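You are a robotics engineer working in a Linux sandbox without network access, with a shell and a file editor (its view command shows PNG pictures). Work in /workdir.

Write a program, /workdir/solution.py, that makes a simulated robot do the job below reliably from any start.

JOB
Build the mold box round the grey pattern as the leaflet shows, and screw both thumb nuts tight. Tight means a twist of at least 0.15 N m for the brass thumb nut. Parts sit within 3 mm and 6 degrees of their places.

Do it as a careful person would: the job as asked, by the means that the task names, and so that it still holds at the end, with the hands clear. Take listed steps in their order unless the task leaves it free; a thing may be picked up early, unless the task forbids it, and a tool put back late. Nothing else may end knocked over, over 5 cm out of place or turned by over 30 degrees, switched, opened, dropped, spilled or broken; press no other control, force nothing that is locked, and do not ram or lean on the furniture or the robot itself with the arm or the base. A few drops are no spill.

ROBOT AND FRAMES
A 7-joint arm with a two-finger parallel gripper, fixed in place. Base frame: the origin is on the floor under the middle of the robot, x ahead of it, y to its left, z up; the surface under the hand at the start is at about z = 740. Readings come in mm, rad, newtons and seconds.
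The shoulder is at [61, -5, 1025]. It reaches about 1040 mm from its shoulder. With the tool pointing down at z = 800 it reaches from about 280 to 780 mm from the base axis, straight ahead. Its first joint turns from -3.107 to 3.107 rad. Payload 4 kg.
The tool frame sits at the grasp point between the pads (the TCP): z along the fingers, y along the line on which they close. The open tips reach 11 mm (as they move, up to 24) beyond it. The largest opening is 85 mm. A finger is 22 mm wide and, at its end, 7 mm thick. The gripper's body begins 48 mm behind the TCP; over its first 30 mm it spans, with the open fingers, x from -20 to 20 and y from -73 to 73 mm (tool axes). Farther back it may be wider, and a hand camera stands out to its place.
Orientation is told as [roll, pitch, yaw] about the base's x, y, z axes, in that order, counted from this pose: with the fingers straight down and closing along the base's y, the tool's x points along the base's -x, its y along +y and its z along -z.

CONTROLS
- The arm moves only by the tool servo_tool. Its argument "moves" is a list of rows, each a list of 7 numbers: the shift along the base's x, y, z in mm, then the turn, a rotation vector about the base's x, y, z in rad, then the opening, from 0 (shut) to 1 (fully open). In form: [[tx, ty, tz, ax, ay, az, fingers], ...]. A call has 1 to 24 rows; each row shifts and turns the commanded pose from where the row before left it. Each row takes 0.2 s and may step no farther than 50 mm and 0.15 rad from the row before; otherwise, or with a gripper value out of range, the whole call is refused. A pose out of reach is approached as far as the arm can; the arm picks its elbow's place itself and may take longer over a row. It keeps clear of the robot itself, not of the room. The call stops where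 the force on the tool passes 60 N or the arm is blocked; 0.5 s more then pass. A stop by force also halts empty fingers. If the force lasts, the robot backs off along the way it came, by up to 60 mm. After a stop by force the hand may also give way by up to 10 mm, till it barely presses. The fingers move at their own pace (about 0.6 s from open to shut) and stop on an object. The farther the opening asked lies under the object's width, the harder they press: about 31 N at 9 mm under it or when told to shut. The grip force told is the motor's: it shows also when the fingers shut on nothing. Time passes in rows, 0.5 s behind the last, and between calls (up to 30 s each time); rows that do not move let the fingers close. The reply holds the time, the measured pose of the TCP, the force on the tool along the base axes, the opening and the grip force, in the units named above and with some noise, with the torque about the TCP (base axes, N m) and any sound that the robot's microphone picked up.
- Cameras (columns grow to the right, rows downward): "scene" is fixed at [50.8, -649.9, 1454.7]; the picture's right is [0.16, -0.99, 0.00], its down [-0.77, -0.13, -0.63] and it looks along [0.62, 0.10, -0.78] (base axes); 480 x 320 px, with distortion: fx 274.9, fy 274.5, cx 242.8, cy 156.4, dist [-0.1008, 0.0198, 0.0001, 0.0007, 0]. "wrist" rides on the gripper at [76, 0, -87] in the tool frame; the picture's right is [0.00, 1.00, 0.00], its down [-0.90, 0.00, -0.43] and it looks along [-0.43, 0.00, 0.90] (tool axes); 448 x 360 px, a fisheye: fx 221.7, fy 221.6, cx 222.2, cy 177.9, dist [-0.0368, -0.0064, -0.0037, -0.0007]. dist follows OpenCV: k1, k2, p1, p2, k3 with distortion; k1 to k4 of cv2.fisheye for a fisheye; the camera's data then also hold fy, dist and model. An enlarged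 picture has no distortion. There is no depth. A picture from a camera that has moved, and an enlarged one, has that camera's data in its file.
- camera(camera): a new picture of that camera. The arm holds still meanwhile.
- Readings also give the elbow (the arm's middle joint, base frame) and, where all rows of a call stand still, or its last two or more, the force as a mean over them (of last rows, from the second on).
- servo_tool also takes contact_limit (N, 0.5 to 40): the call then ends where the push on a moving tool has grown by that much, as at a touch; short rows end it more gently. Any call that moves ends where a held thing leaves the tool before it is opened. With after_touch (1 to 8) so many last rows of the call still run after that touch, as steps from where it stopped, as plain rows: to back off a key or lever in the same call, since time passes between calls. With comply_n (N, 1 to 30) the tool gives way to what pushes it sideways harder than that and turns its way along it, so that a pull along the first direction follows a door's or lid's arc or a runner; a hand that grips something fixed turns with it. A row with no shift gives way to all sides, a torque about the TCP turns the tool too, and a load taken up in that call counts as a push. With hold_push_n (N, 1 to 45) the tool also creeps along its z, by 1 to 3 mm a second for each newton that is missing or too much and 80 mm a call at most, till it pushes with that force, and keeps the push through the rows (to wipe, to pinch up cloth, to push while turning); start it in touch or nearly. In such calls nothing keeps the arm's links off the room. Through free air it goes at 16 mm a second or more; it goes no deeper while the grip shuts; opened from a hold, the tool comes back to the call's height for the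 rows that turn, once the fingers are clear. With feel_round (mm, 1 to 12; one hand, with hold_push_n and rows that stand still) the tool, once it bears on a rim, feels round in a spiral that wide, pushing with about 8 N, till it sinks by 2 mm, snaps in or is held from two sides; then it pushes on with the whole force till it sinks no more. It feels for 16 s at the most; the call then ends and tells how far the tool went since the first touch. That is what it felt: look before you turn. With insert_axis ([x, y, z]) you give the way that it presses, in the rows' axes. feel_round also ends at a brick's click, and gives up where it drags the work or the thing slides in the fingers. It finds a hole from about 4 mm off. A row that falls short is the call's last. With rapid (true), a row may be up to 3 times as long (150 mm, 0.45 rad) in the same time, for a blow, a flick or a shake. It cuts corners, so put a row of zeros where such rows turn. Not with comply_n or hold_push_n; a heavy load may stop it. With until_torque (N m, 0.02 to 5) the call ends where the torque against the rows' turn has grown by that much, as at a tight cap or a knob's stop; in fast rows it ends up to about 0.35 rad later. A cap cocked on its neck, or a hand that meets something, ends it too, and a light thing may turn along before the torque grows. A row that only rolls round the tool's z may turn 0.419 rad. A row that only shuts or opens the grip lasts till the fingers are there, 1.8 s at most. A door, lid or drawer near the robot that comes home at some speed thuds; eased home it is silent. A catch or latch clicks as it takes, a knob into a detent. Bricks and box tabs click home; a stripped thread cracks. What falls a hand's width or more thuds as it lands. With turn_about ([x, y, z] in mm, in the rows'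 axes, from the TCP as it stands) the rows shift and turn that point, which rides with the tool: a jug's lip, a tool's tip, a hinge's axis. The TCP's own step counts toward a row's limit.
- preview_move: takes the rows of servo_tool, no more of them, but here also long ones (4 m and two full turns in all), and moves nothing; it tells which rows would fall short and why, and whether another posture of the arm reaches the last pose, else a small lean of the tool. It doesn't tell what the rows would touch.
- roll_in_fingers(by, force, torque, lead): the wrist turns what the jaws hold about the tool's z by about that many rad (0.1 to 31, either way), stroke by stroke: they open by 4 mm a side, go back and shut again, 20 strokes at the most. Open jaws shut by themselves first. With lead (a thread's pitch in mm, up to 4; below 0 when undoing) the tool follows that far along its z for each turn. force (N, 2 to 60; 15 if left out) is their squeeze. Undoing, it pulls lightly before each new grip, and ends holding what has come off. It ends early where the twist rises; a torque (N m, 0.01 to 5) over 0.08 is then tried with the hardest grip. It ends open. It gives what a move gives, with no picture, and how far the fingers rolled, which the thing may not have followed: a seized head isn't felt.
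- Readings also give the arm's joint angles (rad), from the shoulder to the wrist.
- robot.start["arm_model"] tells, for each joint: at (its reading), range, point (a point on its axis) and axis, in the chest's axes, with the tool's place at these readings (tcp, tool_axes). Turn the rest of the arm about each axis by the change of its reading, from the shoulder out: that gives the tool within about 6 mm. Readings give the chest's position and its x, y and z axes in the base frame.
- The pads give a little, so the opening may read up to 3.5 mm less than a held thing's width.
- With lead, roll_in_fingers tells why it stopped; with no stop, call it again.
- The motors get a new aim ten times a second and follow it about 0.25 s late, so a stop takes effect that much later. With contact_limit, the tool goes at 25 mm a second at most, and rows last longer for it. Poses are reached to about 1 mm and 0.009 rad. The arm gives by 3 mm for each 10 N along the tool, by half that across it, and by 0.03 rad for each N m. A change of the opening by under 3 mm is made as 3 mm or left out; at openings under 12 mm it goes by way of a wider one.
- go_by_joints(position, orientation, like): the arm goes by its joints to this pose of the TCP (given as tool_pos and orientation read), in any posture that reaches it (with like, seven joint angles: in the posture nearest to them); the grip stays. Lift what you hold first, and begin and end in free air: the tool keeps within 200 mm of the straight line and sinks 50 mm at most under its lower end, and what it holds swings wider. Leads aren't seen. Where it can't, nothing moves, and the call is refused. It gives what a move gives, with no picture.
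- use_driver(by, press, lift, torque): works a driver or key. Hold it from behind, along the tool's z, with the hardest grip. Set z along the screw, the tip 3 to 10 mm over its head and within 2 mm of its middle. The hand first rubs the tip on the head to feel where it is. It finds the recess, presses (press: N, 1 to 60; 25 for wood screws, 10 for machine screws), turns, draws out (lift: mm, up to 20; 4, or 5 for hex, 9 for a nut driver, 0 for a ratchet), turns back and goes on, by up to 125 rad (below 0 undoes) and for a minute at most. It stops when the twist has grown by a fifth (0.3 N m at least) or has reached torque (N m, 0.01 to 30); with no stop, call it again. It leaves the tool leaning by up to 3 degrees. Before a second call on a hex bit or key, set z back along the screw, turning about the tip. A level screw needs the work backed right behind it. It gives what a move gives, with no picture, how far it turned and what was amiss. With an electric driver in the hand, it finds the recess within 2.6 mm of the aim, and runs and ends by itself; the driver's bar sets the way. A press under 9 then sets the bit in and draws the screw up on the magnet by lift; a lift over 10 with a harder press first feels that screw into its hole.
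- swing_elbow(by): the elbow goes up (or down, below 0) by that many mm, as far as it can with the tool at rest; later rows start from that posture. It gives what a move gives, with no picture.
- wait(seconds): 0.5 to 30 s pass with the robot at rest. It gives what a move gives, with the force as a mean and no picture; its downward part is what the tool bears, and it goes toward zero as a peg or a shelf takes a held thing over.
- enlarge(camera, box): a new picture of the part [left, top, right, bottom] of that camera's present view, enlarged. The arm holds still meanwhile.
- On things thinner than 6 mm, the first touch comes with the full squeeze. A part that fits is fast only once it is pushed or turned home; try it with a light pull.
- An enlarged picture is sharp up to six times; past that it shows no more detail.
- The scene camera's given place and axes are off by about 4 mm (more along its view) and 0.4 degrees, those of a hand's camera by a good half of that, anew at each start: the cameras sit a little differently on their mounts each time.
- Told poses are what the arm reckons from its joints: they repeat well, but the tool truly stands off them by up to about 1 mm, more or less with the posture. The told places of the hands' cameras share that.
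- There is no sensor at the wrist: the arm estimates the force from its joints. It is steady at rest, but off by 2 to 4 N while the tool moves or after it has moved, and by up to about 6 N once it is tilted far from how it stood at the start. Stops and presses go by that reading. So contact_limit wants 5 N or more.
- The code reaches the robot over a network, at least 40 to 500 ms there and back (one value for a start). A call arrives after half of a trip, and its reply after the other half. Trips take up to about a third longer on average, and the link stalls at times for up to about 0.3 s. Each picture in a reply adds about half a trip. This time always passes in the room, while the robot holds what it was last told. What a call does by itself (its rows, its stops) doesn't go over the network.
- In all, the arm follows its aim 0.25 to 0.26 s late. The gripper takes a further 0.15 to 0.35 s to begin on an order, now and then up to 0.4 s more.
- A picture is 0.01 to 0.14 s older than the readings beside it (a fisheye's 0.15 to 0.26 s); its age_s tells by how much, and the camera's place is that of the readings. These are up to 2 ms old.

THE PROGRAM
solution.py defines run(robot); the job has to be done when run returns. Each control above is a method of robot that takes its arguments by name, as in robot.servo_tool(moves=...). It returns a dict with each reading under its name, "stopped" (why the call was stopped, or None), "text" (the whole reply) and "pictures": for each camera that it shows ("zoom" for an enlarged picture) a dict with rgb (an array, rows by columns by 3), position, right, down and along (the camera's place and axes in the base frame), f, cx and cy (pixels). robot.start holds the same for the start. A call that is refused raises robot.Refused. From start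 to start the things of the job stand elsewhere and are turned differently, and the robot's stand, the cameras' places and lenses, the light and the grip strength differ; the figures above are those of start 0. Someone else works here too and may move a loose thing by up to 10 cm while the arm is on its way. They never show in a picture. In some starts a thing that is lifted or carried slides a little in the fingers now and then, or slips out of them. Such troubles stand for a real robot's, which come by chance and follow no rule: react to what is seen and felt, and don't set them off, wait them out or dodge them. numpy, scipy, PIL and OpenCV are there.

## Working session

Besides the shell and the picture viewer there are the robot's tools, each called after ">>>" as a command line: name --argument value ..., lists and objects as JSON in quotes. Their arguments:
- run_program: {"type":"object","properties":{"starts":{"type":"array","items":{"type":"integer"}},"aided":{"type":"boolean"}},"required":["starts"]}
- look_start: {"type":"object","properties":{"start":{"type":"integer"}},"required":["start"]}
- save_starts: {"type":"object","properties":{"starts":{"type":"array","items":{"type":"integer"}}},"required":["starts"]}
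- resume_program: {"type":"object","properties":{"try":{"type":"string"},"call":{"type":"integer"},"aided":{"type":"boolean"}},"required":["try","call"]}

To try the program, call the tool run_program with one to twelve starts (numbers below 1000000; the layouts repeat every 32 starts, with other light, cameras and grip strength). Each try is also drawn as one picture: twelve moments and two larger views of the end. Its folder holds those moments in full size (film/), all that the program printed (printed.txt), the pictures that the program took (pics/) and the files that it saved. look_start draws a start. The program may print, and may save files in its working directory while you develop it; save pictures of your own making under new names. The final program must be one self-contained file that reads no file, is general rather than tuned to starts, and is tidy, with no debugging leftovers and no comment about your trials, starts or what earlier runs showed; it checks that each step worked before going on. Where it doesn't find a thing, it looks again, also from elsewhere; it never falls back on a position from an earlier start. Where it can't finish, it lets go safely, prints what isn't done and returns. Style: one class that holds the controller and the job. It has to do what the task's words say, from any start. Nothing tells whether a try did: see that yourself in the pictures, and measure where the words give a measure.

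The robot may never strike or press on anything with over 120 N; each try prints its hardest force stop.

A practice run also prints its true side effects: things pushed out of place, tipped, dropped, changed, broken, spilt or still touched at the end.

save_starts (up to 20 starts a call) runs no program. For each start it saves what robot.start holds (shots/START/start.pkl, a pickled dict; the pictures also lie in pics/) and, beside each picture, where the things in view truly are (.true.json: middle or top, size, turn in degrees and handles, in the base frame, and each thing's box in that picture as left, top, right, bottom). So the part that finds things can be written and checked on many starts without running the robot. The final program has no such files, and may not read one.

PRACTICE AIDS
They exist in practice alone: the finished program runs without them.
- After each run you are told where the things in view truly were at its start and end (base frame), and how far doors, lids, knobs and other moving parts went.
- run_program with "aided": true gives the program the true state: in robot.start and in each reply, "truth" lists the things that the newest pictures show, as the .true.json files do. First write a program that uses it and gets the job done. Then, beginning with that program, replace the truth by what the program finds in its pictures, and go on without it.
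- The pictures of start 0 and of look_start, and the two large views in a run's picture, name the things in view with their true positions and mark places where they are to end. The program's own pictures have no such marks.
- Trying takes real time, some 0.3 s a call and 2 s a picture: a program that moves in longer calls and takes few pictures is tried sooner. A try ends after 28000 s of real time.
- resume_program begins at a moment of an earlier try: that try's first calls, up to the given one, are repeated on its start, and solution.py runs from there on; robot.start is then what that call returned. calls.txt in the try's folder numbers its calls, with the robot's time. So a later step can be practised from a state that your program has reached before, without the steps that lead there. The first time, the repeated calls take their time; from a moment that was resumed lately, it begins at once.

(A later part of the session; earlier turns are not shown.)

```bash
cd /workdir && cat parts/30_find.py
```

```text
    # ------------------------------------------------------------------ what stands where

    def fixed_things(self):
        """Name and pose of the base, what is built on it, and the racks."""
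        if self.base is None:
            return []
        return [("base", self.base)] + [(name, self.base @ seat) for (name, _), seat in self.built.items()] + self.fixtures

    def rack_under(self, name, pose):
        """The rack in which a wall at this pose stands, as a list of one or none."""
        racked = "wall" in name and pose[2, 2] > 0.9 and abs(pose[2, 3] - self.table - BOARD - 22) < 4
        return [("rack", self.shifted(pose, -UP * 19))] * bool(racked)

    def missing(self, name):
        """The numbers of the seats that still wait for such a part."""
        return [k for k in range(len(PARTS[name]["seats"])) if (name, k) not in self.built]

    def obstacles(self, but=None):
        """Name and pose of all that stands on the table, except the loose part at a pose."""
        things = self.fixed_things()
        for name, poses in self.loose.items():
            count = len(self.missing(name)) - bool(self.held and self.held[0] == name)
            for pose in poses[:count]:
                if but is None or np.linalg.norm((pose - but)[:2, 3]) > 18:
                    things += [(name, pose)] + self.rack_under(name, pose)
        return things + [("leaflet", self.leaflet())]

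    def gap(self, shape, pose, things, least=15.0):
        """About how far a shape stands clear of things, if that is less than a given distance."""
        for name, place in things:
            for a, at_a, b, at_b in ((shape, pose, self.shapes[name], place), (self.shapes[name], place, shape, pose)):
                local = self.carried(np.linalg.inv(at_b) @ at_a, a["edges"][:, 0])
                local = local[((local > b["corners"].min(0) - least) & (local < b["corners"].max(0) + least)).all(1)]
                for planes in b["hulls"] if len(local) else ():
                    least = min(least, (local @ planes[:, :3].T + planes[:, 3]).max(1).min())
        return least

    def vacant(self, name, pose):
        """Whether a loose thing can be at this pose: not inside the base or its built-in like, or behind the board."""
        if name not in PARTS or self.board is None:
            return True
        if (pose - self.leaflet())[:3, 3] @ self.leaflet()[:3, 1] > -15:
            return False
        return not self.over_base(pose[:3, 3]) or pose[2, 3] > self.base[2, 3] + 1 and all(
            np.linalg.norm((pose - place)[:3, 3]) > 10 for other, place in self.fixed_things() if other == name)

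    def near_roll(self, rolls):
        """Of these places of the last joint, the one that is soonest reached."""
        return min(rolls, key=lambda roll: abs(roll - np.pi - self.reply["joint angles"][6]))

    def vivid_spot(self):
        """The place near the hand round which the first pictures show the most small blue and orange things."""
        grid = np.c_[(np.indices((240, 240)).T.reshape(-1, 2) - 120) * 7.0 + self.shoulder[:2],
                     np.full(240 * 240, self.table + 25)]
        reachable = (abs(np.linalg.norm((grid - self.shoulder)[:, :2], axis=1) - 590) < 150) & (
            np.linalg.norm((grid - self.at[:3, 3])[:, :2], axis=1) < 700)
        votes = 0
        for picture in self.robot.start["pictures"].values():
            view = dict(picture, eye=self.told(picture))
            light, ratios = self.chroma(view)
            ratios = ratios.astype(np.float32)
            odd = (ratios - cv2.GaussianBlur(ratios, (0, 0), 14)) * (light > 4.2)[..., None]
            vivid = np.dstack([odd.sum(2) < -0.45, odd.min(2) > 0.15]).astype(np.float32)
            ahead = self.unit(grid - view["eye"][:3, 3]) @ view["eye"][:3, 2] > 0.4
            pixels = np.where((ahead & reachable)[:, None], self.project(view, grid), -9).astype(np.float32)
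            votes = votes + cv2.remap(vivid, pixels.reshape(240, 240, 2), None, cv2.INTER_LINEAR)
        votes = (cv2.GaussianBlur(votes, (0, 0), 26) + 1e-4).prod(2).ravel()
        return grid[(votes * reachable).argmax()]

    def place_base(self, pose):
        """Notes that the base stands on the board, about at this pose."""
        heading = np.arctan2(pose[1, 0], pose[0, 0])
        self.base = self.pose([*pose[:2, 3], self.table + BOARD + 16], self.turn(UP * heading))

    def find_base(self, around):
        """Looks for the base from high up: round a place, and then to either side of it."""
        out = self.unit((around - self.shoulder) * [1, 1, 0])
        for swing in (0, 0, 0.4, -0.4, 0.8, -0.8, 1.2, -1.2):
            point = np.r_[(self.shoulder + self.turn(UP * swing) @ out * 600)[:2], self.table + 25]
            roll = self.near_roll([TURN / 4, TURN * 3 / 4])
            view = self.look_at(point if around is None else around, 300, 420, roll, 0.14)
            found = self.spot(view, "base", point if around is None else around, 270)
            if found and found[0][1] > 0.5:
                pose = found[0][0]
                if self.base is not None and pose[:3, 0] @ self.base[:3, 0] < 0:
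                    pose = pose @ self.nudge([0, 0, 0, 0, 0, np.pi])
                self.place_base(pose)
                return
            around = None
        raise RuntimeError("the base is nowhere to be seen")

    def calibrate(self):
        """Finds the base, how the camera sits on the hand, its colour cast and, by a touch, the table's height."""
        self.find_base(self.vivid_spot() if self.base is None else self.base[:3, 3])
        rolls = np.array([1, 2, 3]) * TURN / 4
        rolls = rolls if self.near_roll(rolls[::2]) < np.pi else rolls[::-1]
        views = [self.look_at(self.base[:3, 3], 115, 250, roll) for roll in rolls]
        singles = [self.fit([view], "base", self.base, [8, 8, 4, 0.01, 0.01, 0.05], 8)[0] for view in views]
        rough = self.pose(np.mean(singles, 0)[:3, 3], self.base[:3, :3])
        screens = [self.screens(view, "base", rough) for view in views]

        def solve(pose, height_slack):
            def scenes(x):
                return [(dict(view, eye=self.eye(view["tool"], x[6:])), self.shapes["base"], pose @ self.nudge(x[:6]), hide)
                        for view, hide in zip(views, screens)]

            x, scores = self.adjust(scenes, [5, 5, height_slack, 0.002, 0.002, 0.05, 3, 3, 4, 0.005, 0.005, 0.005],
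                                    (12, 8, 5, 3, 2, 2))
            if scores.min() < 0.6:
                raise RuntimeError("the pictures of the base do not agree")
            self.base, self.mount = pose @ self.nudge(x[:6]), x[6:]

        solve(rough, 5)
        heading = np.arctan2(self.base[1, 0], self.base[0, 0])
        tools = [self.pose(self.base[:3, 3] + UP * (self.tip(0) + 8), self.turn(UP * (heading + k * np.pi)) @ DOWN)
                 for k in range(2)]
        self.opening = 0.0
        self.travel(self.within_reach(min(tools, key=lambda tool: abs(self.roll(tool) - np.pi))))
        if not self.feel(-UP * 24, step=1.5):
            raise RuntimeError("the base was not felt")
        height = self.at[2, 3] - self.tip(0) + 4.25
        self.move(self.within_reach(self.shifted(self.aim, UP * 80)), 40, 0)
        self.opening = 1.0
        solve(self.shifted(self.base, UP * (height - self.base[2, 3])), 0.05)
        self.table = height - 16 - BOARD
        beside = self.carried(self.base, np.concatenate([self.ring(90) * [120, 95, 0] * k for k in (1, 1.1)]) - UP * 16)
        self.cast = self.cast + np.median(np.concatenate([
            self.sampled(view, self.chroma(view)[1], beside) for view in views]), 0) - COLOURS["brown"][1][0]
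        self.calibrated = True

    def sampled(self, view, values, points):
        """A picture's values at those of the points that it shows."""
        pixels = self.project(view, points)
        u, v = pixels[((pixels > 0) & (pixels < np.array(values.shape[1::-1]) - 1)).all(1)].round().astype(int).T
        return values[v, u]

    def find_board(self, views):
        """Fits the board's rectangle to the brown in the views, and then to its edges."""
        cells = (np.indices((260, 260)).T.reshape(-1, 2) - 130) * 5.0
        grid = np.c_[cells + self.base[:2, 3], np.full(len(cells), self.table + BOARD)]
        brown = 0
        for view in views:
            like = self.likeness(view, "brown") - self.likeness(view, "grey")
            pixels = self.project(view, grid).astype(np.float32).reshape(260, 260, 2)
            brown = brown + cv2.remap(like.astype(np.float32), pixels, None, cv2.INTER_LINEAR)
        ways = []
        for degrees in range(180):
            turned = cv2.warpAffine(np.clip(brown, -0.3, 0.3), cv2.getRotationMatrix2D((130, 130), degrees, 1), (260, 260))
            sums = cv2.blur(turned, (153, 67), borderType=cv2.BORDER_CONSTANT)
            ways.append((sums.max(), degrees, sums.argmax()))
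        _, degrees, cell = max(ways)
        axes = self.turn(UP * np.radians(degrees))
        rough = self.pose(np.r_[self.base[:2, 3], self.table + BOARD] + axes[:, :2] @ cells[cell], axes)
        x, _ = self.adjust(lambda x: [(view, self.shapes["board"], rough @ self.nudge([*x[:2], 0, 0, 0, x[2]]), ())
                                      for view in views], [10, 10, 0.03], (16, 12, 8, 4, 2))
        self.board = rough @ self.nudge([*x[:2], 0, 0, 0, x[2]])

    def survey(self, names, shift=0.0):
        """Looks over the whole working area and lists where these parts seem to lie."""
        middle = self.base[:3, 3] if self.board is None else self.board[:3, 3]
        out = self.unit((middle - self.shoulder) * [1, 1, 0])
        roll = self.near_roll([TURN / 4, TURN * 3 / 4]) + shift
        points = [np.r_[middle[:2], self.table + 12] + out * (x - 30 * (self.board is not None)) + np.cross(UP, out) * y
                  for x, y in ((-170, -240), (-170, 0), (-170, 240), (70, 240), (70, 0), (70, -240))]
        views = [self.look_at(point, 180, 370, roll, 0.14) for point in points]
        first = self.board is None
        if first:
            self.find_board(views)
        for name in names:
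            found = [item for view, point in zip(views, points) for item in self.spot(view, name, point, 200)]
            self.loose[name] = self.distinct(name, [(pose, merit) for pose, merit in found
                                                    if name in self.astray or not self.over_base(pose[:3, 3])])
        if first:
            holders = [item for view, point in zip(views, points) for item in self.spot(view, "holder", point, 200)]
            self.fixtures += [("holder", pose) for pose in self.distinct("holder", holders)[:1]]

    def distinct(self, name, found):
        """The likely ones of the fitted poses, the best first, each thing only once."""
        kept = []
        for pose, merit in sorted(found, key=lambda item: -item[1]):
            if merit > 0.35 and len(kept) < 5 and self.gap(self.shapes[name], pose, [(name, other) for other in kept]) > (
                    14 if "wall" in name else -2) and all(np.linalg.norm((pose - other)[:2, 3]) > 20 for other in kept):
                kept.append(pose)
        return kept

    def close_look(self, name, pose, taken):
        """A picture of a part from nearby and from the side, and from another side than those already taken."""
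        def cost(roll):
            side = self.upright(pose[:3, 3], roll)[:3, 0]
            return (abs(roll - np.pi - self.reply["joint angles"][6]) + 99 * ("wall" in name and abs(side @ pose[:3, 0]) > 0.5)
                    + 20 * sum(max(0, side @ view["tool"][:3, 0] - 0.2) ** 0.5 for view in taken))

        roll = min(np.arange(0.8, TURN - 0.7, 0.2), key=cost)
        return self.look_at(pose[:3, 3], self.shapes[name]["radius"] + 42, 215, roll, 0.42)

    def refit_base(self):
        """Corrects the base's pose from a new picture. Tells whether it was about where it was thought to be."""
        view = self.picture(self.carried(self.base, self.shapes["base"]["corners"][4:8]), 12)
        pose, merit = max((self.fit([view], "base", self.base, [reach, reach, 0.15, 0.001, 0.001, 0.01 * reach], reach)
                           for reach in (1.5, 5, 10)), key=lambda item: item[1])
        if merit > 0.45:
            self.place_base(pose)
        return merit > 0.45

    def readings(self, name, guess, views, earlier):
        """The poses about a guess that suit the views, with their merits, the best first."""
        on_base = self.over_base(guess[:3, 3])
        foot = self.pose(UP * self.shapes[name]["corners"][:, 2].min())
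        seeds = [guess @ foot @ self.nudge([0, 0, z, roll, pitch, 0]) @ np.linalg.inv(foot) for z, roll, pitch in (
            (0, 0, 0), (4, 0, 0), (-4, 0, 0), (2, 0, 0.04), (2, 0, -0.04),
            (0, 0.1, 0), (0, -0.1, 0), (0, 0.28, 0), (0, -0.28, 0))]
        seats = [self.seated_like(name, number, guess) for number in self.missing(name) if on_base]
        seeds += [seat for seat in seats if self.apart(seat, guess)[0] < 15] + [pose for pose, _ in earlier[:4]]
        slack = [2, 2, 2, 0.06, 0.06, 0.03] if on_base else self.slack(name)
        found = [self.fit(views, name, seed, slack) for seed in seeds]
        if not on_base or max(merit for _, merit in found) < 0.5:
            found += [self.fit(views, name, seed, self.slack(name), 3)
                      for seed, _ in self.spot(views[-1], name, guess[:3, 3], 27, True)[:4]]
        return sorted((item for item in found if self.vacant(name, item[0])), key=lambda item: -item[1])

    def examine(self, name, guess):
        """The pose of the part that lies about at the guess, from two close pictures, and those; or None."""
        taken, views, found = [], [], []
        while len(views) < 2:
            if len(taken) - len(views) > (self.over_base(guess[:3, 3]) or len(views)):
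                return None
            taken.append(self.close_look(name, guess, taken))
            if self.over_base(guess[:3, 3]) and not views:
                place = np.linalg.inv(self.base) @ guess
                if not self.refit_base():
                    self.find_base(self.base[:3, 3])
                    return self.examine(name, self.base @ place) if self.refit_base() else None
                guess = self.base @ place
            better = self.readings(name, guess, views + taken[-1:], found)
            if better and better[0][1] > (0.33, 0.45)[len(views)]:
                views, found, guess = views + taken[-1:], better, better[0][0]
            elif views and found[0][1] < 0.45:
                views = taken[-1:]
        if self.over_base(guess[:3, 3]):
            base, merit = self.fit(views, "base", self.base, [2, 2, 2, 0.001, 0.001, 0.02])
            if merit > 0.45:
                self.place_base(base)
                guess = self.shifted(guess, UP * (self.base - base)[2, 3])
            return guess, views
        resting, merit = self.fit(views, name, self.settled(name, guess), [2, 2, 2, 0.002, 0.002, 0.05], axes=np.eye(3))
        flat = self.settled(name, resting)
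        if merit > found[0][1] - 0.05 and abs((flat - resting)[2, 3]) < 2.5:
            return flat, views
        return (guess, views) if self.borne(name, guess) else None

    def borne(self, name, pose):
        """Whether a part at this pose rests on something, as a real one must."""
        lowest = self.carried(pose, self.shapes[name]["corners"])[:, 2].min()
        things = self.obstacles(pose) + [("board", self.board)]
        return abs(lowest - self.table) < 4 or (lowest > self.table and self.gap(self.shapes[name], pose, things) < 4)

    def seated_like(self, name, number, pose):
        """Of the poses that a part can have in a seat, the nearest to this one."""
        seat = self.base @ self.seat(name, number)
        return min((seat @ self.pose(0, axes) for axes in self.symmetries(name)), key=lambda way: self.apart(way, pose)[1])

    def settled(self, name, pose):
        """The pose that a part takes when it sinks flat on the ground."""
        planes = ConvexHull(self.shapes[name]["corners"]).equations
        *normal, offset = planes[np.argmin(planes[:, :3] @ pose[2, :3])]
        return self.pose([*pose[:2, 3], self.ground(pose[:3, 3]) - offset],
                         self.between(pose[:3, :3] @ normal, -UP) @ pose[:3, :3])

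    def find(self, name):
        """The pose of a loose part of this kind, and the pictures that show it."""
        for shift in (None, 0.0, 0.7, -0.7):
            if shift is not None:
                self.astray.add(name)
                self.survey([other for other in PARTS if self.missing(other)], shift)
            for looks in range(5):
                if not self.loose[name]:
                    break
                guess = self.loose[name].pop(0)
                seen = self.examine(name, guess)
                if seen:
                    self.note(name, seen[0])
                    return seen
                if looks == 0:
                    middle = np.r_[guess[:2, 3], self.table + 12]
                    view = self.look_at(middle, 150 + self.shapes[name]["radius"], 340, self.near_roll([2, 4.3]), 0.14)
                    self.loose[name][:0] = self.distinct(name, self.spot(view, name, middle, 140))[:2]
        raise RuntimeError(f"the {name} is nowhere to be seen")

    def note(self, name, pose):
        """Notes that a part lies at a pose, and so nothing else does."""
        for other, poses in self.loose.items():
            poses[:] = [place for place in poses if np.linalg.norm((place - pose)[:2, 3]) > 22]
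        self.loose[name].insert(0, pose)

    def along_its_number(self, pose, views):
        """The pattern's pose, turned by sixths so that its x runs along the number on it."""
        cells = (np.indices((100, 100)).T.reshape(-1, 2) - 49.5) * 0.42
        spread = 0
        for view in views:
            pixels = self.project(view, self.carried(pose, np.c_[cells, np.full(len(cells), 8.5)]))
            face = cv2.remap(self.tones(view)[..., 0], pixels.astype(np.float32).reshape(100, 100, 2), None, cv2.INTER_LINEAR)
            relief = abs(face - cv2.GaussianBlur(face, (0, 0), 2)).ravel() * (np.hypot(*cells.T) < 20)
            spread = spread + (relief > np.percentile(relief, 94)) @ (cells @ self.ring(6)[:3, :2].T) ** 2
        return pose @ self.nudge([0, 0, 0, 0, 0, spread.argmax() * TURN / 6])
```

```bash
cd /workdir && cat parts/40_grip.py
```

```text
    # ------------------------------------------------------------------ planning grips

    def seat(self, name, number):
        """A part's place in the base's frame."""
        *point, heading = PARTS[name]["seats"][number]
        return self.pose(point, self.turn(UP * heading))

    def posture_cost(self, tool):
        """How awkward a tool pose is for the arm; infinite where it cannot be had."""
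        lean = np.arccos(np.clip(-tool[2, 2], -1, 1))
        off = abs(self.roll(tool) - np.pi)
        wrist = np.linalg.norm((tool[:3, 3] - self.hand_length * tool[:3, 2] - self.shoulder)[:2])
        if lean > 1.0 or self.stretch(tool) > -4.5 or off > (2.7 if lean < 0.3 else 1.9) or wrist < 230:
            return np.inf
        return 0.5 * lean + 0.02 * off ** 2 + 0.01 * max(0, self.stretch(tool) + 30) * min(lean, 0.3) + 0.003 * max(0, 330 - wrist)

    def crowding(self, tool, width, things, floor, rises=(0,)):
        """What it costs to have the hand this near to things; infinite where it would touch one or the floor."""
        hand = self.hand(width)
        if self.carried(tool, hand["corners"])[:, 2].min() < floor + 0.5:
            return np.inf
        gap = min(self.gap(hand, self.shifted(tool, UP * rise), things) for rise in rises)
        return np.inf if gap < 1.0 else 0.06 * max(0, 5 - gap)

    def placing(self, name, grip):
        """The cost, number and pose on the base of the best free seat for a part that is held like this."""
        folds = self.shapes[name]["folds"] or 24
        ways = []
        for number, k in product(self.missing(name), range(folds)):
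            seat = self.seat(name, number) @ self.nudge([0, 0, 0, 0, 0, k * TURN / folds])
            tool = self.base @ seat @ np.linalg.inv(grip)
            cost = max(self.posture_cost(tool), self.posture_cost(self.shifted(tool, UP * (PARTS[name]["entry"] + 4))))
            taken = any(np.linalg.norm((self.base @ seat - other)[:2, 3]) < 8 for other in self.loose[name][:1])
            ways.append((cost + 0.5 * (name == "pattern" and k % 3 > 0) + 2 * taken, number, seat, tool))
        best = (np.inf, None, None)
        for cost, number, seat, tool in sorted(ways, key=lambda way: way[0]):
            if cost >= best[0]:
                break
            cost += self.crowding(tool, PARTS[name]["width"] + 8, self.fixed_things(), self.table + BOARD, (0, 20))
            best = min(best, (cost, number, seat), key=lambda way: way[0])
        return best

    def symmetries(self, name):
        folds = self.shapes[name]["folds"] or 24
        return [self.turn(UP * k * TURN / folds) for k in range(folds)]

    def lies(self, name, grip, width, drop=8):
        """The ways to set down a part held like this, the best first: cost, its upward direction and its height."""
        if name not in self.ups:
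            self.ups[name] = np.unique([[0, 0, 0, 1]] + [
                [turns, *(axes @ self.unit(np.array(up, float))).round(6) + 0.0]
                for up, turns in PARTS[name]["lies"].items() for axes in self.symmetries(name)], axis=0)
        turns, ups = self.ups[name][:, 0], self.ups[name][:, 1:]
        rises = ups @ grip[:3, :3].T
        hand = (self.hand(width + 9)["corners"] + [0, 0, self.tip(width) - self.tip(width + 9)] - grip[:3, 3]) @ rises.T
        heights = -(self.shapes[name]["corners"] @ ups.T).min(0)
        drops = np.maximum(0.4 - hand.min(0) - heights, 0)
        costs = 3 * turns + np.arccos(np.clip(-rises[:, 2], -1, 1)) + abs(rises[:, 1]) + 1.5 * drops
        return [(costs[k], ups[k], heights[k] + drops[k]) for k in np.argsort(costs)
                if drops[k] < drop and rises[k, 2] < -0.5]

    def pinches(self, name, pose):
        """The tool's axes, in a part's own frame, with which it may be gripped; its width; the slant, or None across."""
        part, folds = PARTS[name], self.shapes[name]["folds"]
        plain = pose[2, 2] > 0.995 and (folds or self.stretch(self.upright(pose[:3, 3] + UP * 25, np.pi)) < -20)
        lines = [((0, 0, 0), part["width"])] + ([part["across"]] if "across" in part and not plain else [])
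        for (line, width), axes, slant, flip in product(lines, self.symmetries(name)[:(folds or 24) // 2],
                                                        np.arange(-19, 21) * TURN / 40, (0, np.pi)):
            own = axes @ self.turn(line) @ self.turn([0, slant, 0]) @ DOWN @ self.turn(UP * flip)
            if (slant == 0 or not plain) and pose[2, :3] @ own[:, 2] < -0.54:
                yield own, width, (abs(slant) if width == part["width"] else None)

    def grips(self, name, pose, floor):
        """Ways to take a part as it lies: cost, tool pose, width, and whether it can be put in from that grip."""
        part, folds = PARTS[name], self.shapes[name]["folds"]
        for own, width, slant in self.pinches(name, pose):
            waist = self.carried(pose, np.array(part["waist"]) * (np.clip(-3 * own[:, 2], -1, 1) if folds else 1))
            square, back = pose[:3, :3] @ own, UP * self.tip(width)
            for aside in part["asides"] if slant == 0 else (0, 4, -4, 7, -7, 9.7, -9.7):
                point = waist + square[:, 0] * aside
                for angle in np.arange(0, 0.36 if folds and slant == 0 else 0.001, 0.005):
                    axes = self.turn(self.unit(np.cross(point - self.shoulder, UP)) * angle) @ square
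                    if self.stretch(self.pose(point - axes @ back, axes)) < (-14 if angle < 0.03 else -8):
                        break
                direct = (slant is not None and slant <= (0 if folds else 0.72) and abs(aside) < 40
                          and abs(square[:, 1] @ axes[:, 2]) < (0.13 if "wall" in name else 0.06))
                tool = self.pose(point - axes @ back, axes)
                cost = (self.posture_cost(tool) + 2 * angle + abs(aside) * (0.01 if slant == 0 else 0.03)
                        + 0.01 * abs(self.roll(tool) - np.pi - self.reply["joint angles"][6]))
                low = self.carried(tool, self.hand(width)["corners"])[:, 2].min()
                skew = abs(square[:, 2] @ axes[:, 1]) * width / 2
                for rank, depth in enumerate(part["depths"] if slant == 0 else (7, 5, 3, 1.3)):
                    if cost < np.inf and low + axes[2, 2] * depth > floor + 0.5 and depth > skew - 1.5:
                        deep = self.shifted(tool, axes[:, 2] * depth)
                        lies = [(0.8 * slant - 3,)] if direct else self.lies(name, np.linalg.inv(deep) @ pose, width)
                        if lies:
                            yield cost + 0.08 * rank + 3 + lies[0][0], deep, width, direct

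    def plan_grip(self, name, pose):
        """The best way to take a part: cost, tool pose, width, opening, and whether it can be put in from that grip."""
        things = self.obstacles(pose) + self.rack_under(name, pose)
        lowest = self.carried(pose, self.shapes[name]["corners"])[:, 2].min()
        floor = self.table + BOARD
        if lowest < floor - 3:
            floor, things = self.table, things + [("board", self.board)]
        floor = np.clip(lowest, floor - 0.7, floor + 0.7)
        best, previews = (np.inf,), {}
        for cost, tool, width, direct in sorted(self.grips(name, pose, floor), key=lambda way: way[0]):
            if cost >= best[0]:
                break
            attitude = tool[:3, :3].round(3).tobytes()
            if not previews.get(attitude, True):
                continue
            crowd, opening = min((self.crowding(tool, width + room, things, floor) + extra, width + room)
                                 for room, extra in ((13, 0), (7, 0.1)))
            if cost + crowd >= best[0] or self.gap(self.hand(opening), tool, [(name, pose)]) < 0.5:
                continue
            if attitude not in previews:
                previews[attitude] = self.within_the_arms_means(tool)
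            if previews[attitude]:
                later = self.placing(name, np.linalg.inv(tool) @ pose)[0] if direct else 0
                way = (cost + crowd + min(0.5 * later, 4), tool, width, opening, direct and later < np.inf)
                best = min(best, way, key=lambda way: way[0])
        return best

    def within_the_arms_means(self, tool):
        """Whether the robot itself holds that it can get to a pose that leans."""
        if tool[2, 2] < -0.94:
            return True
        path = self.route(self.aim, tool, self.headroom())
        path = [self.aim] + path[::-(len(path) // 22 + 1)][::-1]
        return "every row is in reach" in self.robot.preview_move(moves=self.rows(path))["text"]

    # ------------------------------------------------------------------ picking up and setting down

    def check_held(self):
        """Raises if the part is no longer between the fingers."""
        if self.held and ("left the tool" in (self.reply["stopped"] or "") or self.width < 0.9 * self.gripped - 1.5):
            name, grip = self.held
            self.held = None
            place = self.at @ grip
            self.astray.add(name)
            self.loose[name].insert(0, self.shifted(place, UP * min(0, self.ground(place[:3, 3]) + 20 - place[2, 3])))
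            raise RuntimeError(f"the {name} slipped out of the fingers")

    def backed(self, tool, distance):
        """A tool pose drawn back along its fingers."""
        return self.within_reach(self.shifted(tool, -tool[:3, 2] * distance), 4)

    def shifts(self, name, pose):
        """How a part may be shifted: the point that is pushed, the direction, how far, and its poses on the way."""
        middle, shares = pose[:3, 3], (0, 0.1, 0.3, 0.6, 1)
        arm = 0.7 * self.shapes[name]["corners"][:, 0].max() * pose[:3, 0]
        for way, far in product(self.ring(16, np.arctan2(pose[1, 0], pose[0, 0])), (22, 40)):
            yield middle, way, far, [self.shifted(pose, way * far * share) for share in shares]
            for end in (arm, -arm) if self.shapes[name]["folds"] == 2 and abs(way @ pose[:3, 0]) < 0.1 else ():
                pivot, angle = middle - 0.7 * end, np.cross(end, way)[2] * far / (1.7 * end @ end)
                yield middle + end, way, far, [self.pose(pivot, self.turn(UP * angle * share)) @ self.shifted(pose, -pivot)
                                               for share in shares]

    def strokes(self, name, pose, point, way):
        """Tool poses from which a part can be pushed like that: cost, pose, opening, and whether it presses on top."""
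        long, central = self.shapes[name]["folds"] == 2, np.allclose(point, pose[:3, 3])
        for roll in np.arange(1.4, 5, 0.4) if central else ():
            yield 3, self.within_reach(self.upright(point + UP * (self.tip(0) + 2), roll)), 0, True
        corners = self.carried(pose, self.shapes[name]["corners"])
        level = max(self.ground(point) + 1.5, corners[:, 2].max() - 8)
        opening = 45 * (long and central)
        for side in () if long and abs(way @ pose[:3, 0]) > 0.1 else (way, -way):
            axes = np.c_[side, np.cross(side, UP), -UP]
            for behind in np.arange(14, 45, 2) - ((corners - point) @ way).min():
                tips = np.r_[(point - way * behind)[:2], level]
                tool = self.pose(tips, axes)
                for _ in range(4):
                    tool = self.within_reach(self.pose(tips - tool[:3, 2] * self.tip(opening), axes))
                    tips[2] += level - self.carried(tool, self.hand(opening)["corners"])[:, 2].min()
                if self.gap(self.hand(opening), tool, [(name, pose)]) > 3.5:
                    yield 0, tool, opening, False
                    break

    def plan_stroke(self, name, pose):
        """The best way to shift a part to where it can be gripped: cost, its goal, the shift, and the stroke."""
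        things = self.obstacles(pose) + [("board", self.board)] * bool(self.ground(pose[:3, 3]) == self.table)
        ways = []
        for point, way, far, steps in self.shifts(name, pose):
            gaps = [self.gap(self.shapes[name], step, things, 40) for step in steps]
            if min(gaps) > min(gaps[0] - 0.5, 4):
                goal = self.loose[name][0] = steps[-1]
                far_out = max(0, self.stretch(self.upright(goal[:3, 3] + UP * 24, np.pi)) + 15)
                cost = min(self.plan_grip(name, goal)[0], 20 + far_out / 5 - gaps[-1] / 10)
                ways.append((cost, goal, point, way, far))
        self.loose[name][0], best = pose, (np.inf,)
        for cost, goal, point, way, far in sorted(ways, key=lambda item: item[0]):
            for extra, tool, opening, on_top in self.strokes(name, pose, point, way) if cost < best[0] else ():
                extra += max(self.crowding(step, opening, things, self.table) + self.posture_cost(step)
                             for step in (self.shifted(tool, way * (far + 4) * share) for share in (0, 0.5, 1)))
                best = min(best, (cost + extra, goal, way * far, tool, opening, on_top), key=lambda item: item[0])
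        return best

    def draw_out(self, name, pose):
        """Shifts a part that cannot be gripped as it lies into the open and into reach, with the fingertips."""
        cost, *stroke = self.plan_stroke(name, pose)
        if cost == np.inf:
            self.loose[name].append(self.loose[name].pop(0))
            raise RuntimeError(f"there is no room to grip the {name}")
        goal, shift, tool, opening, on_top = stroke
        height = np.ptp(self.carried(pose, self.shapes[name]["corners"])[:, 2]) + 6
        self.opening = opening / 85
        self.astray.add(name)
        self.travel(self.shifted(tool, UP * height))
        if self.feel(-UP * (height + 6 * on_top), step=1.5) != on_top:
            raise RuntimeError(f"the fingers did not get hold of the {name}")
        if on_top:
            self.follow(self.line(self.shifted(self.aim, shift), 3), hold_push_n=6)
        else:
            self.feel(shift + 4 * self.unit(shift), 12, 4)
        self.loose[name][0] = goal
        self.aim = self.at
        self.move(self.shifted(self.aim, UP * 2 - 3 * self.unit(shift)), 4, 0)
        self.move(self.shifted(self.aim, UP * 25), 8, 0)

    def pick(self, name, pose, views, tool, width, opening, direct):
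        """Takes a part and lifts it a little."""
        self.opening = opening / 85
        above = self.backed(tool, 42)
        self.travel(self.backed(tool, 42 if tool[2, 2] < -0.9 else 75))
        view = self.picture(self.carried(pose, self.shapes[name]["corners"]), 22)
        if self.fit([view], name, pose, [1, 1, 0.7, 0.02, 0.02, 0.02])[1] < 0.35:
            raise RuntimeError(f"the {name} is no longer where it was")
        shift = (self.fit(views + [view], name, pose, self.slack(name))[0] - pose)[:3, 3] * [1, 1, 0]
        pose, tool = self.shifted(pose, shift), self.shifted(tool, shift)
        self.move(self.shifted(above, shift), rest=0)
        near = self.backed(tool, 8)
        if not self.follow(self.line(near, 5) + self.line(tool, 2, start=near), contact_limit=8):
            if np.linalg.norm((self.at - tool)[:3, 3]) > 2.5:
                raise RuntimeError(f"the fingers met something on their way to the {name}")
            self.move(self.shifted(self.aim, UP * 1.2))
        elif not direct:
            wide, shut = (self.carried(tool, self.hand(w)["corners"])[:, 2].min() for w in (opening, width))
            if shut < self.ground(pose[:3, 3]) + 2.5:
                felt = self.feel(UP * (shut - wide - 4.5), 6, 1)
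                self.move(self.shifted(self.aim, UP * (wide - shut + 0.3)) if felt else tool)
        self.fingers(0)
        if not -1.5 - 0.07 * width < self.width - width < 1.5:
            raise RuntimeError(f"the fingers did not close on the {name}")
        grip = np.linalg.inv(self.at) @ pose
        grip[1, 3] = (np.linalg.inv(tool) @ pose)[1, 3]
        if width == WALL["width"]:
            grip[:3, :3] = self.between(grip[:3, 1] * np.sign(grip[1, 1]), [0, 1, 0]) @ grip[:3, :3]
            grip[1, 3] = 0
        self.held, self.gripped, self.jolted = (name, grip), self.width, False
        self.loose[name].pop(0)
        self.fixtures += self.rack_under(name, pose)
        self.move(self.within_reach(self.shifted(self.aim, UP * 3), 3), 3, 0)

    def let_go(self):
        """Opens the fingers a little and draws them back; the part is noted where it is left."""
        name, grip = self.held
        self.held = None
        self.note(name, self.at @ grip)
        self.fingers(self.gripped + 9.5)
        self.move(self.backed(self.aim, 22), 8, 0)

    def resting_places(self, name, grip):
        """Poses on the table or board at which a held part may be set down, the best first."""
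        now = self.at @ grip
        spots = now[:3, 3] + np.c_[np.indices((31, 31)).T.reshape(-1, 2) - 15, np.zeros(961)] * 20
        x, y, _ = abs((spots - self.board[:3, 3]) @ self.board[:3, :3]).T
        radius = np.linalg.norm((spots - self.shoulder)[:, :2], axis=1)
        spots = spots[(x < 330) & (y < 290) & (radius > 430) & (radius < 725)]
        places = []
        for cost, up, height in self.lies(name, grip, self.gripped, 30)[:2]:
            level = self.between(now[:3, :3] @ up, UP) @ now[:3, :3]
            for spot, swing in product(spots, np.arange(-7, 9) * TURN / 16):
                place = self.pose([*spot[:2], self.ground(spot) + height], self.turn(UP * swing) @ level)
                places.append((cost + np.linalg.norm((spot - now[:3, 3])[:2]) / 300 + 0.05 * abs(swing)
                               + self.posture_cost(place @ np.linalg.inv(grip)), place))
        return [place for cost, place in sorted(places, key=lambda item: item[0]) if cost < np.inf]

    def choose_rest(self, name, grip):
        """A free place for the held part from which it can be taken well, or None."""
        shape, things, tried = self.shapes[name], self.obstacles() + [("board", self.board)], []
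        for place in self.resting_places(name, grip):
            tool, floor = place @ np.linalg.inv(grip), self.ground(place[:3, 3])
            around = self.carried(place, shape["corners"][::3])[:, None] * [1, 1, 0] + self.ring(4) * 12
            if (any(max(np.array(self.apart(place, other)) / (70, 0.6)) < 1 for _, other in tried)
                    or any(self.ground(point) != floor for point in around.reshape(-1, 3))
                    or self.gap(shape, place, things[:-1]) < 14
                    or self.crowding(self.shifted(tool, UP * 2), self.gripped + 13, things[:-1], floor) > 0
                    or self.gap(self.hand(self.gripped + 13), tool, things[-1:]) < 0.3):
                continue
            turns = self.ups[name][np.argmax(self.ups[name][:, 1:] @ place[2, :3]), 0]
            later = min(self.plan_grip(name, self.settled(name, place))[0], 50)
            tried.append((later if self.within_the_arms_means(tool) else np.inf, place))
            if tried[-1][0] < 1.5 + 3.5 * turns or len(tried) == 16:
                break
        cost, place = min(tried, key=lambda item: item[0], default=(np.inf, None))
        return place if cost < np.inf else None

    def set_down(self):
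        """Sets the held part down, as nearly upright as its grip allows."""
        name, grip = self.held
        place = self.choose_rest(name, grip)
        if place is None:
            raise RuntimeError(f"there is no room to set the {name} down")
        shape, things, tool = self.shapes[name], self.obstacles(), place @ np.linalg.inv(grip)
        low = self.line(self.shifted(tool, UP * 3), 6, 0.04)
        if all(self.carried(step @ grip, shape["corners"])[:, 2].min() > self.table + BOARD + 1.5 and min(
                self.gap(shape, step @ grip, things), self.gap(self.hand(self.width), step, things)) > 4 for step in low):
            self.move(low[-1], 6, 0)
        else:
            self.travel(self.within_reach(self.shifted(tool, UP * 25), 3),
                        self.table + 105 + np.linalg.norm(grip[:3, 3]) + shape["radius"])
            self.refit_grip()
            tool = place @ np.linalg.inv(self.held[1])
            self.move(self.within_reach(self.shifted(tool, UP * 15), 3), 5)
        self.feel(UP * (tool[2, 3] - 4 - self.aim[2, 3]), 5.5, 1.5)
        self.check_held()
        self.let_go()
```

```bash
cd /workdir && cat parts/45_insert.py parts/50_job.py; cat tracer.py faults.py rv.py lg.sh ed.py
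```

```text
    # ------------------------------------------------------------------ putting a part in

    def refit_grip(self):
        """Measures how the part sits in the fingers, in which it may have slid down or, less likely, aside or round."""
        name, grip = self.held
        view = self.picture(self.carried(self.at @ grip, self.shapes[name]["corners"]), 25)
        tool, pivot = view["tool"], self.pose([0, 0, self.tip(self.width) - 6])
        down = self.unit(-tool[2, :3] * [1, 0, 1])
        edgewise = self.gripped < 10
        unlikely = (0.12 if self.jolted else 0.3) if edgewise else 0.03
        fits = []
        for drop, x, pitch in product((0, 2.5, 5, 7.5, -4), (0, 3, -3, 7, -7), (0, 0.07, -0.07, 0.17, -0.17)):
            seed = tool @ pivot @ self.nudge([*(down * drop + [x, 0, 0]), 0, pitch, 0]) @ np.linalg.inv(pivot) @ grip
            plain = x == pitch == 0 and drop >= 0
            slack = [1.5, 0.5, 1.5, 0.015, 0.015, 0.01]
            if plain and edgewise:
                slack = [0.4, 0.3, 1.0 if drop else 0.15, 0.005, 0.005, 0.005]
            pose, merit = self.fit([view], name, seed, slack, 1.5, tool[:3, :3])
            gap, angle = self.apart(pose, tool @ grip)
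            fits.append((merit - 0.004 * gap - 0.3 * angle - (not plain) * unlikely, pose))
        merit, pose = max(fits, key=lambda item: item[0])
        if merit < 0.3:
            raise RuntimeError(f"the {name} is not seen to sit in the fingers as it should")
        self.held = (name, np.linalg.inv(tool) @ pose)

    def over(self, seat, rise=0.0):
        """The tool's pose at which the held part stands that far over a seat."""
        return self.shifted(self.base @ seat @ np.linalg.inv(self.held[1]), UP * rise)

    def height_over(self, seat):
        return (self.at - self.over(seat))[2, 3]

    def lower(self, seat):
        """Lowers the held part by feel, feeling round where it stands on a rim. Tells whether it may be let go."""
        name = self.held[0]
        for attempt in range(3):
            if attempt:
                self.take(self.robot.servo_tool(moves=self.rows([self.aim] * 3), hold_push_n=10, feel_round=3,
                                                insert_axis=[0, 0, -1]))
                self.aim = self.at
                self.check_held()
                if "wall" in name and self.height_over(seat) < PARTS[name]["free"] and self.refit_base():
                    self.move(self.over(seat, self.height_over(seat) + 1.2), 2)
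            self.feel(-UP * max(self.height_over(seat) + 6, 3), 8)
            self.check_held()
            enough = 1.5 if name in self.balky and not attempt else PARTS[name]["free"]
            if self.height_over(seat) > enough:
                self.refit_grip()
            if self.height_over(seat) < enough:
                return True
        return False

    def doubt(self, name):
        """Has the built-in parts of a kind looked at again."""
        for key in [key for key in self.built if key[0] == name]:
            self.loose[name].insert(0, self.base @ self.built.pop(key))

    def insert(self):
        """Carries the held part to the base, puts it into a free seat and lets go."""
        name = self.held[0]
        entry = PARTS[name]["entry"]
        self.move(self.within_reach(self.shifted(self.aim, UP * 9), 3), 3, 0)
        for _ in range(3):
            cost, _, seat = self.placing(name, self.held[1])
            if cost == np.inf:
                raise RuntimeError(f"the {name} cannot be put in as it is held")
            self.travel(self.within_reach(self.over(seat, max(self.headroom() - self.over(seat)[2, 3], entry + 18)), 5))
            self.refit_grip()
            if not self.refit_base():
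                self.find_base(self.base[:3, 3])
                continue
            self.move(self.within_reach(self.over(seat, self.height_over(seat)), 5), rest=0)
            if not self.follow(self.line(self.over(seat, entry + 8), 5), 2, contact_limit=12):
                self.check_held()
                break
            self.refit_grip()
            if not self.refit_base():
                continue
            self.align(self.over(seat, entry + 4.5))
            if self.lower(seat):
                self.let_go()
                self.doubt(name)
                return
            self.move(self.shifted(self.at, UP * (entry + 10 - self.height_over(seat))), 4, 0)
        self.aim = self.at
        self.set_down()
        self.loose[name].insert(0, self.base @ seat)
        kinds = list(PARTS)
        if name != kinds[0] and len(self.missing(name)) == len(PARTS[name]["seats"]):
            self.doubt(kinds[kinds.index(name) - 1])
        raise RuntimeError(f"the {name} does not go in")

    # ------------------------------------------------------------------ the job

    def seated(self, name, number, pose):
        """Whether a part at this pose sits properly in a seat."""
        off = np.linalg.inv(self.base @ self.seat(name, number)) @ pose
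        rises = (self.carried(off, self.shapes[name]["corners"]) - self.shapes[name]["corners"])[:, 2]
        folds = self.shapes[name]["folds"]
        twist = abs(np.sin(folds / 2 * np.arctan2(off[1, 0], off[0, 0])) * 2 / max(folds, 1))
        return (np.linalg.norm(off[:2, 3]) < 2.2 and rises.max() < 2.4 and rises.min() > -3 - THREAD * (name == "nut")
                and off[2, 2] > np.cos(0.08) and twist < 0.08)

    def build_in(self, name):
        """Takes one part of a kind a step on: turns it upright, puts it in, or sees that it sits."""
        pose, views = self.find(name)
        for number in self.missing(name):
            if self.seated(name, number, pose):
                self.built[name, number] = np.linalg.inv(self.base) @ self.loose[name].pop(0)
                return
        if self.over_base(pose[:3, 3]):
            self.balky.add(name)
        if name == "pattern":
            pose = self.along_its_number(pose, views)
        cost, *way = self.plan_grip(name, pose)
        if cost == np.inf:
            self.draw_out(name, pose)
            return
        self.pick(name, pose, views, *way)
        if way[3]:
            self.insert()
        else:
            self.set_down()

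    def tighten(self, number):
        """Screws a nut that sits on its stud down on the bar, till the twist has twice in a row been felt."""
        seat = self.seat("nut", number)
        lowest = seat[2, 3] - THREAD - 3.5 + self.tip(28)

        def goal(rise=0.0):
            height = max(self.built["nut", number][2, 3] - 4 + self.tip(28), lowest) + rise
            return self.upright(self.carried(self.base, np.r_[seat[:2, 3], height]), 4.45)

        self.opening = 38 / 85
        self.travel(goal(30))
        if not self.refit_base():
            self.find_base(self.base[:3, 3])
            raise RuntimeError("the base is no longer where it was")
        self.align(goal(18))
        if self.feel(-UP * 18, 8):
            raise RuntimeError("the fingers met something on their way to the nut")
        twists = 0
        for spell in range(8):
            sunk = self.base[2, 3] + lowest - self.at[2, 3]
            if sunk > 1:
                self.move(self.shifted(self.aim, UP * sunk))
            self.take(self.robot.roll_in_fingers(by=31, force=15, torque=TWIST if spell < 5 else 0.2, lead=1))
            self.aim, self.opening = self.at, self.width / 85
            twists = twists + 1 if "rose to the torque" in self.reply["text"] else 0
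            if twists == 2:
                break
        self.move(self.backed(self.aim, 25), 8, 0)
        self.built.pop(("nut", number))
        seen = self.examine("nut", self.base @ self.shifted(seat, -UP * THREAD))
        if not seen or not self.seated("nut", number, seen[0]):
            self.loose["nut"].insert(0, self.base @ seat)
            raise RuntimeError("the nut is not on its stud")
        self.built["nut", number] = np.linalg.inv(self.base) @ seen[0]
        if twists < 2 or self.built["nut", number][2, 3] > seat[2, 3] - THREAD + 2.5:
            raise RuntimeError("the nut is not yet tight on the bar")
        self.tight.add(number)

    def undone(self):
        """What is left to do, in the leaflet's order: a description and a step toward it."""
        steps = [("find the base", self.calibrate)] * (not self.calibrated)
        steps += [("find the parts", lambda: self.survey(PARTS))] * (self.board is None)
        for name in PARTS:
            steps += [(f"put in {name} {k + 1}", partial(self.build_in, name)) for k in self.missing(name)]
            if name == "nut":
                steps += [(f"tighten nut {k + 1}", partial(self.tighten, k)) for k in range(2) if k not in self.tight]
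        return steps

    def recover(self):
        """Frees the hand after something went wrong: what it holds is set down."""
        self.aim = self.at
        self.check_held()
        if self.held:
            self.set_down()
        else:
            self.fingers(max(self.width + 9, 20))
            self.follow(self.line(self.backed(self.aim, 30), 10))

    def withdraw(self):
        """Takes the hand up and away from the work; what it still holds is first lowered till it rests."""
        self.aim = self.at
        if self.held:
            self.feel(UP * (self.table - self.at[2, 3]), step=4)
            self.fingers(self.width + 12)
            self.held = None
        self.follow(self.line(self.backed(self.aim, 30), 10))
        self.follow(self.line(self.within_reach(self.shifted(self.aim, UP * 100))), 1)

    def run(self):
        """Works through the job; a step that goes wrong is begun again from a new look."""
        tries, troubled = Counter(), False
        while self.undone() and tries[self.undone()[0][0]] < TRIES:
            what, step = self.undone()[0]
            tries[what] += 1
            try:
                if troubled:
                    self.recover()
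                troubled = False
                step()
            except (RuntimeError, self.robot.Refused) as trouble:
                print(f"While trying to {what}: {trouble}.")
                troubled = True
        self.withdraw()
        left = [what for what, _ in self.undone()]
        print("Not done: " + ", ".join(left) + "." if left else "The mold box is built and both nuts are tight.")


def run(robot):
    MoldBoxBuilder(robot).run()
"""dev only: logging subclass"""
import sys,time,pickle,copy,traceback,types; sys.path.insert(0,'/workdir')
import numpy as np, cv2
np.set_printoptions(precision=2,suppress=True,linewidth=220)
SKIP=('log','robot','shapes','hands','reply','ups','T')
def make(Base):
  class T(Base):
    def __init__(s,robot,resume=None):
        s.log=open('log.txt','w',buffering=1); s.nv=0; s.calls=0; s.T=robot.start.get('truth'); s.fits=[]
        outer=s
        if resume: D=pickle.load(open(resume,'rb'))
        class R:
            def __getattr__(_,k):
                if k=='start' and resume: return D['start']
                f=getattr(robot,k)
                if not callable(f) or k=='Refused': return f
                def g(**kw):
                    outer.calls+=1; r=f(**kw)
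                    if k=='enlarge': outer.T=r.get('truth')
                    if k=='preview_move' and 'every row is in reach' in r['text']: pass
                    elif k=='servo_tool' and r.get('stopped') and 'feel_round' not in kw:
                        outer.p('  stop',r['stopped'][8:60] if 'as was asked' not in r['stopped'] else 'touch',r.get('tool_pos'),r.get('force'))
                    elif k not in('servo_tool','enlarge') or 'feel_round' in kw or 'out of reach' in r['text']:
                        outer.p('  <%s>'%k,[l[:170] for l in r['text'].split('\n') if l and not l.startswith(('t:','force','ft_t','mean f','tool_pos','orient','joint','elbow','chest','grip_'))],r.get('tool_pos'))
                    return r
                return g
        super().__init__(R())
        pickle.dump(dict(start=s.robot.start),open('start.pkl','wb'))
        if resume:
            s.__dict__.update(D['state']); s.take(robot.start); s.calibrated=True; s.balky=getattr(s,'balky',set()); s.nv=0; s.calls=0
    def p(s,*a): print('%4d %4.0f'%(s.calls,getattr(s,'reply',{}).get('t',0)),*a,file=s.log)
    def ps(s,P):
        if P is None: return None
        return '%s t%.1f y%.1f'%(P[:3,3].round(1),np.degrees(np.arccos(np.clip(P[2,2],-1,1))),np.degrees(np.arctan2(P[1,0],P[0,0])))
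    def err(s,n,P,axes=None):
        c=[t for t in s.T or [] if all(w in t['name'] for w in n.split())]
        if not c: return ''
        t=min(c,key=lambda t:np.linalg.norm(t['centre']-P[:3,3])); e=P[:3,3]-t['centre']+[0,0,24*(n=='base')]
        f=360/(s.shapes[n]['folds'] or 1e9)
        return 'ERR %s y%.1f tilt %s'%(e if axes is None else e@axes,(np.degrees(np.arctan2(P[1,0],P[0,0]))-t['yaw']+f/2)%f-f/2,t['tilt'])
    def picture(s,*a):
        v=super().picture(*a); s.nv+=1; v['id']=s.nv
        pickle.dump(dict(view=dict(v,truth=s.T),state=s.state()),open('v%03d.pkl'%s.nv,'wb')); return v
    def state(s): return copy.deepcopy({k:getattr(s,k) for k in s.__dict__ if k not in SKIP})
    def snap(s,tag):
        pickle.dump(dict(state=s.state(),start=s.robot.start),open('state_%d_%s.pkl'%(s.calls,tag.replace(' ','_')),'wb'))
    def find_base(s,a): super().find_base(a); s.p('find_base',a.round(),s.ps(s.base))
    def calibrate(s): super().calibrate(); s.p('calibrated',s.ps(s.base),'table %.2f'%s.table,s.mount*[1,1,1,1e3,1e3,1e3],s.cast,s.err('base',s.base))
    def survey(s,*a): super().survey(*a); s.p('survey',{k:[P[:2,3].round().astype(int).tolist() for P in v[:3]] for k,v in s.loose.items()})
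    def build_in(s,n): s.snap(n); s.p('=== build',n,time.strftime('%H:%M:%S')); super().build_in(n)
    def tighten(s,n): s.snap('tighten%d'%n); s.p('=== tighten',n); super().tighten(n)
    def examine(s,n,g):
        t=time.process_time(); r=super().examine(n,g); t='%.0fs'%(time.process_time()-t)
        if not r: s.p('examine FAILED',n,s.nv,g[:3,3].round(),'%.2f'%max(s.fits[-8:]),t)
        else: s.p('examine',n,[v['id'] for v in r[1]],'onbase '+s.ps(np.linalg.inv(s.base)@r[0]) if s.over_base(r[0][:3,3]) else s.ps(r[0]),'%.2f'%s.fit(r[1],n,r[0],[.01]*3+[1e-4]*3)[1],s.err(n,r[0]),t)
        return r
    def plan_stroke(s,n,P):
        s.quiet=True; r=super().plan_stroke(n,P); s.quiet=False; s.p('stroke',r[0],*([s.ps(r[1]),r[2],s.ps(r[3]),r[4:]] if len(r)>1 else [])); return r
    def plan_grip(s,n,P):
        t=time.process_time(); r=super().plan_grip(n,P)
        if getattr(s,'quiet',0): return r
        if r[0]==np.inf: s.p('plan NONE',s.ps(P)); return r
        g=np.linalg.inv(r[1])@P
        s.p('plan %.2f'%r[0],s.ps(r[1]),'roll %.2f str %.0f'%(s.roll(r[1]),s.stretch(r[1])),r[2],r[3],bool(r[4]),'grip',s.ps(g),'%.1fs'%(time.process_time()-t)); return r
    def pick(s,*a): r=super().pick(*a); s.p('picked w',s.width,s.ps(s.held[1])); return r
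    def fit(s,*a,**k): r=super().fit(*a,**k); s.fits.append(r[1]); del s.fits[:-130]; return r
    def refit_grip(s):
        try: super().refit_grip()
        finally: s.p('grip',s.nv,s.held[1][:3,3],'ax',s.held[1][:2,2].round(3)*1000,'%.2f'%max(s.fits[-125:]),s.err(s.held[0],s.at@s.held[1],s.at[:3,:3]))
    def refit_base(s): r=super().refit_base(); s.p('base',s.nv,s.base[:2,3].round(2),'%.2f'%np.degrees(np.arctan2(s.base[1,0],s.base[0,0])),'%.2f'%max(s.fits[-3:]),s.err('base',s.base,s.at[:3,:3])); return r
    def align(s,g): c=s.calls; super().align(g); s.p('align',(s.calls-c)//2,(s.at-g)[:3,3],'%.1f mrad'%(1e3*s.apart(s.at,g)[1]),'roll %.2f str %.0f'%(s.roll(g),s.stretch(g)))
    def lower(s,g): r=super().lower(g); s.p('lower',r,s.held[0],(s.at-s.over(g))[:3,3]); return r
    def choose_rest(s,*a): t=time.process_time(); r=super().choose_rest(*a); s.p('rest at',s.ps(r),'%.1fs'%(time.process_time()-t)); return r
    def draw_out(s,n,P): s.p('draw_out',n); super().draw_out(n,P); s.p('drawn to',s.ps(s.loose[n][0]))
    def recover(s): s.p('recover'); super().recover()
    def run(s):
        import mold
        mold.print=lambda *a:(s.p('!!!',*a),print(*a))
        try: super().run()
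        except Exception: s.p('CRASH',traceback.format_exc()); print('CRASH')
  return T
"""dev only: drops parts on purpose"""
import numpy as np, zlib
from mold import *
def make(T,P,onbase=0.15):
  class F(T):
    def __init__(s,*a):
        super().__init__(*a); s.rng=np.random.default_rng(zlib.crc32(s.robot.start['pictures']['wrist']['rgb'].tobytes())); s.todo={k for k,p in P.items() if s.rng.random()<p}; s.p('FAULTS',s.todo)
    def examine(s,n,g):
        r=super().examine(n,g)
        if r and n=='pattern' and 'flip' in s.todo:
            s.todo.discard('flip'); s.p('FAULT flip'); s.astray.add(n); return r[0]@s.nudge([0,0,0,np.pi,0,0]),r[1]
        return r
    def insert(s):
        n=s.held[0]
        if n in s.todo and (len(s.missing(n))==1 or s.rng.random()<.5):
            s.todo.discard(n); R=s.rng
            for k in range(200):
                if R.random()<onbase: p=s.carried(s.base,np.r_[R.uniform(-90,90),R.uniform(-60,60),110]); tilt=R.uniform(0,.2)
                else: p=np.r_[s.at[:2,3]+R.uniform(-70,70,2),s.table+R.uniform(85,125)]; tilt=R.uniform(.5,.9)
                ax=s.at[:3,0]*R.choice([-1,1]) if n in('blue wall','orange wall','bar') else s.ring(1,R.uniform(0,7))[0]
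                g=s.pose(p,s.turn(ax*tilt)@s.at[:3,:3])
                if s.posture_cost(g)<9 and s.gap(s.hand(60),g,s.obstacles())>10 and s.gap(s.shapes[n],g@s.held[1],s.obstacles())>6 and s.within_the_arms_means(g): break
            else: return super().insert()
            s.travel(g,slack=5); s.p('FAULT drop',n,s.ps(g)); s.fingers(s.width+20); s.fingers(0); s.check_held()
        super().insert()
  return F
"""dev: restore a logged view"""
import pickle,glob,types,sys
from mold import *
from vm import sheet
from dev import draw
np.set_printoptions(precision=2,suppress=True,linewidth=200)
_c={}
def get(run,n):
    run=run if run.startswith('runs') else 'runs/'+run
    if run not in _c:
        f=(glob.glob(run+'/start.pkl') or glob.glob(run+'/state_*.pkl'))[0]
        _c[run]=MoldBoxBuilder(types.SimpleNamespace(start=pickle.load(open(f,'rb'))['start']))
    m=_c[run]; D=pickle.load(open('%s/v%03d.pkl'%(run,n),'rb')); m.__dict__.update(D['state']); return m,D['view']
def over(m,v,sc=1,extra=()):
    items=[(n,p,m.screens(v,n,p)) for n,p in m.fixed_things()+list(extra)]
    if v['held']: items.append((v['held'][0],v['tool']@v['held'][1],m.screens(v,v['held'][0],v['tool']@v['held'][1])))
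    return draw(m,v,items,sc)
def ps(P): return None if P is None else '%s t%.1f y%.1f'%(P[:3,3].round(2),np.degrees(np.arccos(np.clip(P[2,2],-1,1))),np.degrees(np.arctan2(P[1,0],P[0,0])))
if __name__=='__main__':
    run=sys.argv[1]; ims=[]; L=[]
    for a in sys.argv[4:]:
        m,v=get(run,int(a.rstrip('r'))); ims.append(v['rgb'] if a.endswith('r') else over(m,v)); L.append(a)
    sheet(ims,'/tmp/a.png',int(sys.argv[2]),float(sys.argv[3]),L)
#!/bin/sh
# brief of logs: only the noteworthy lines
for f in "$@"; do echo "## $f"; grep -E " stroke |!!!|FAILED|CRASH|Error|rest at|draw|NONE|first touch|lower False|find_base|  stop [^t]|stop the|preview|False grip|swing" $f/log.txt | cut -c1-170; done
def sub(f,*pairs):
    f='/workdir/parts/'+f if '/' not in f else f
    s=open(f).read()
    for a,b in zip(pairs[::2],pairs[1::2]):
        assert a in s,(f,a); s=s.replace(a,b)
    open(f,'w').write(s)
def cut(f,a,b,new):
    f='/workdir/parts/'+f
    s=open(f).read(); i=s.index(a); j=s.index(b,i+1) if b else len(s)
    open(f,'w').write(s[:i]+new+s[j:])
```

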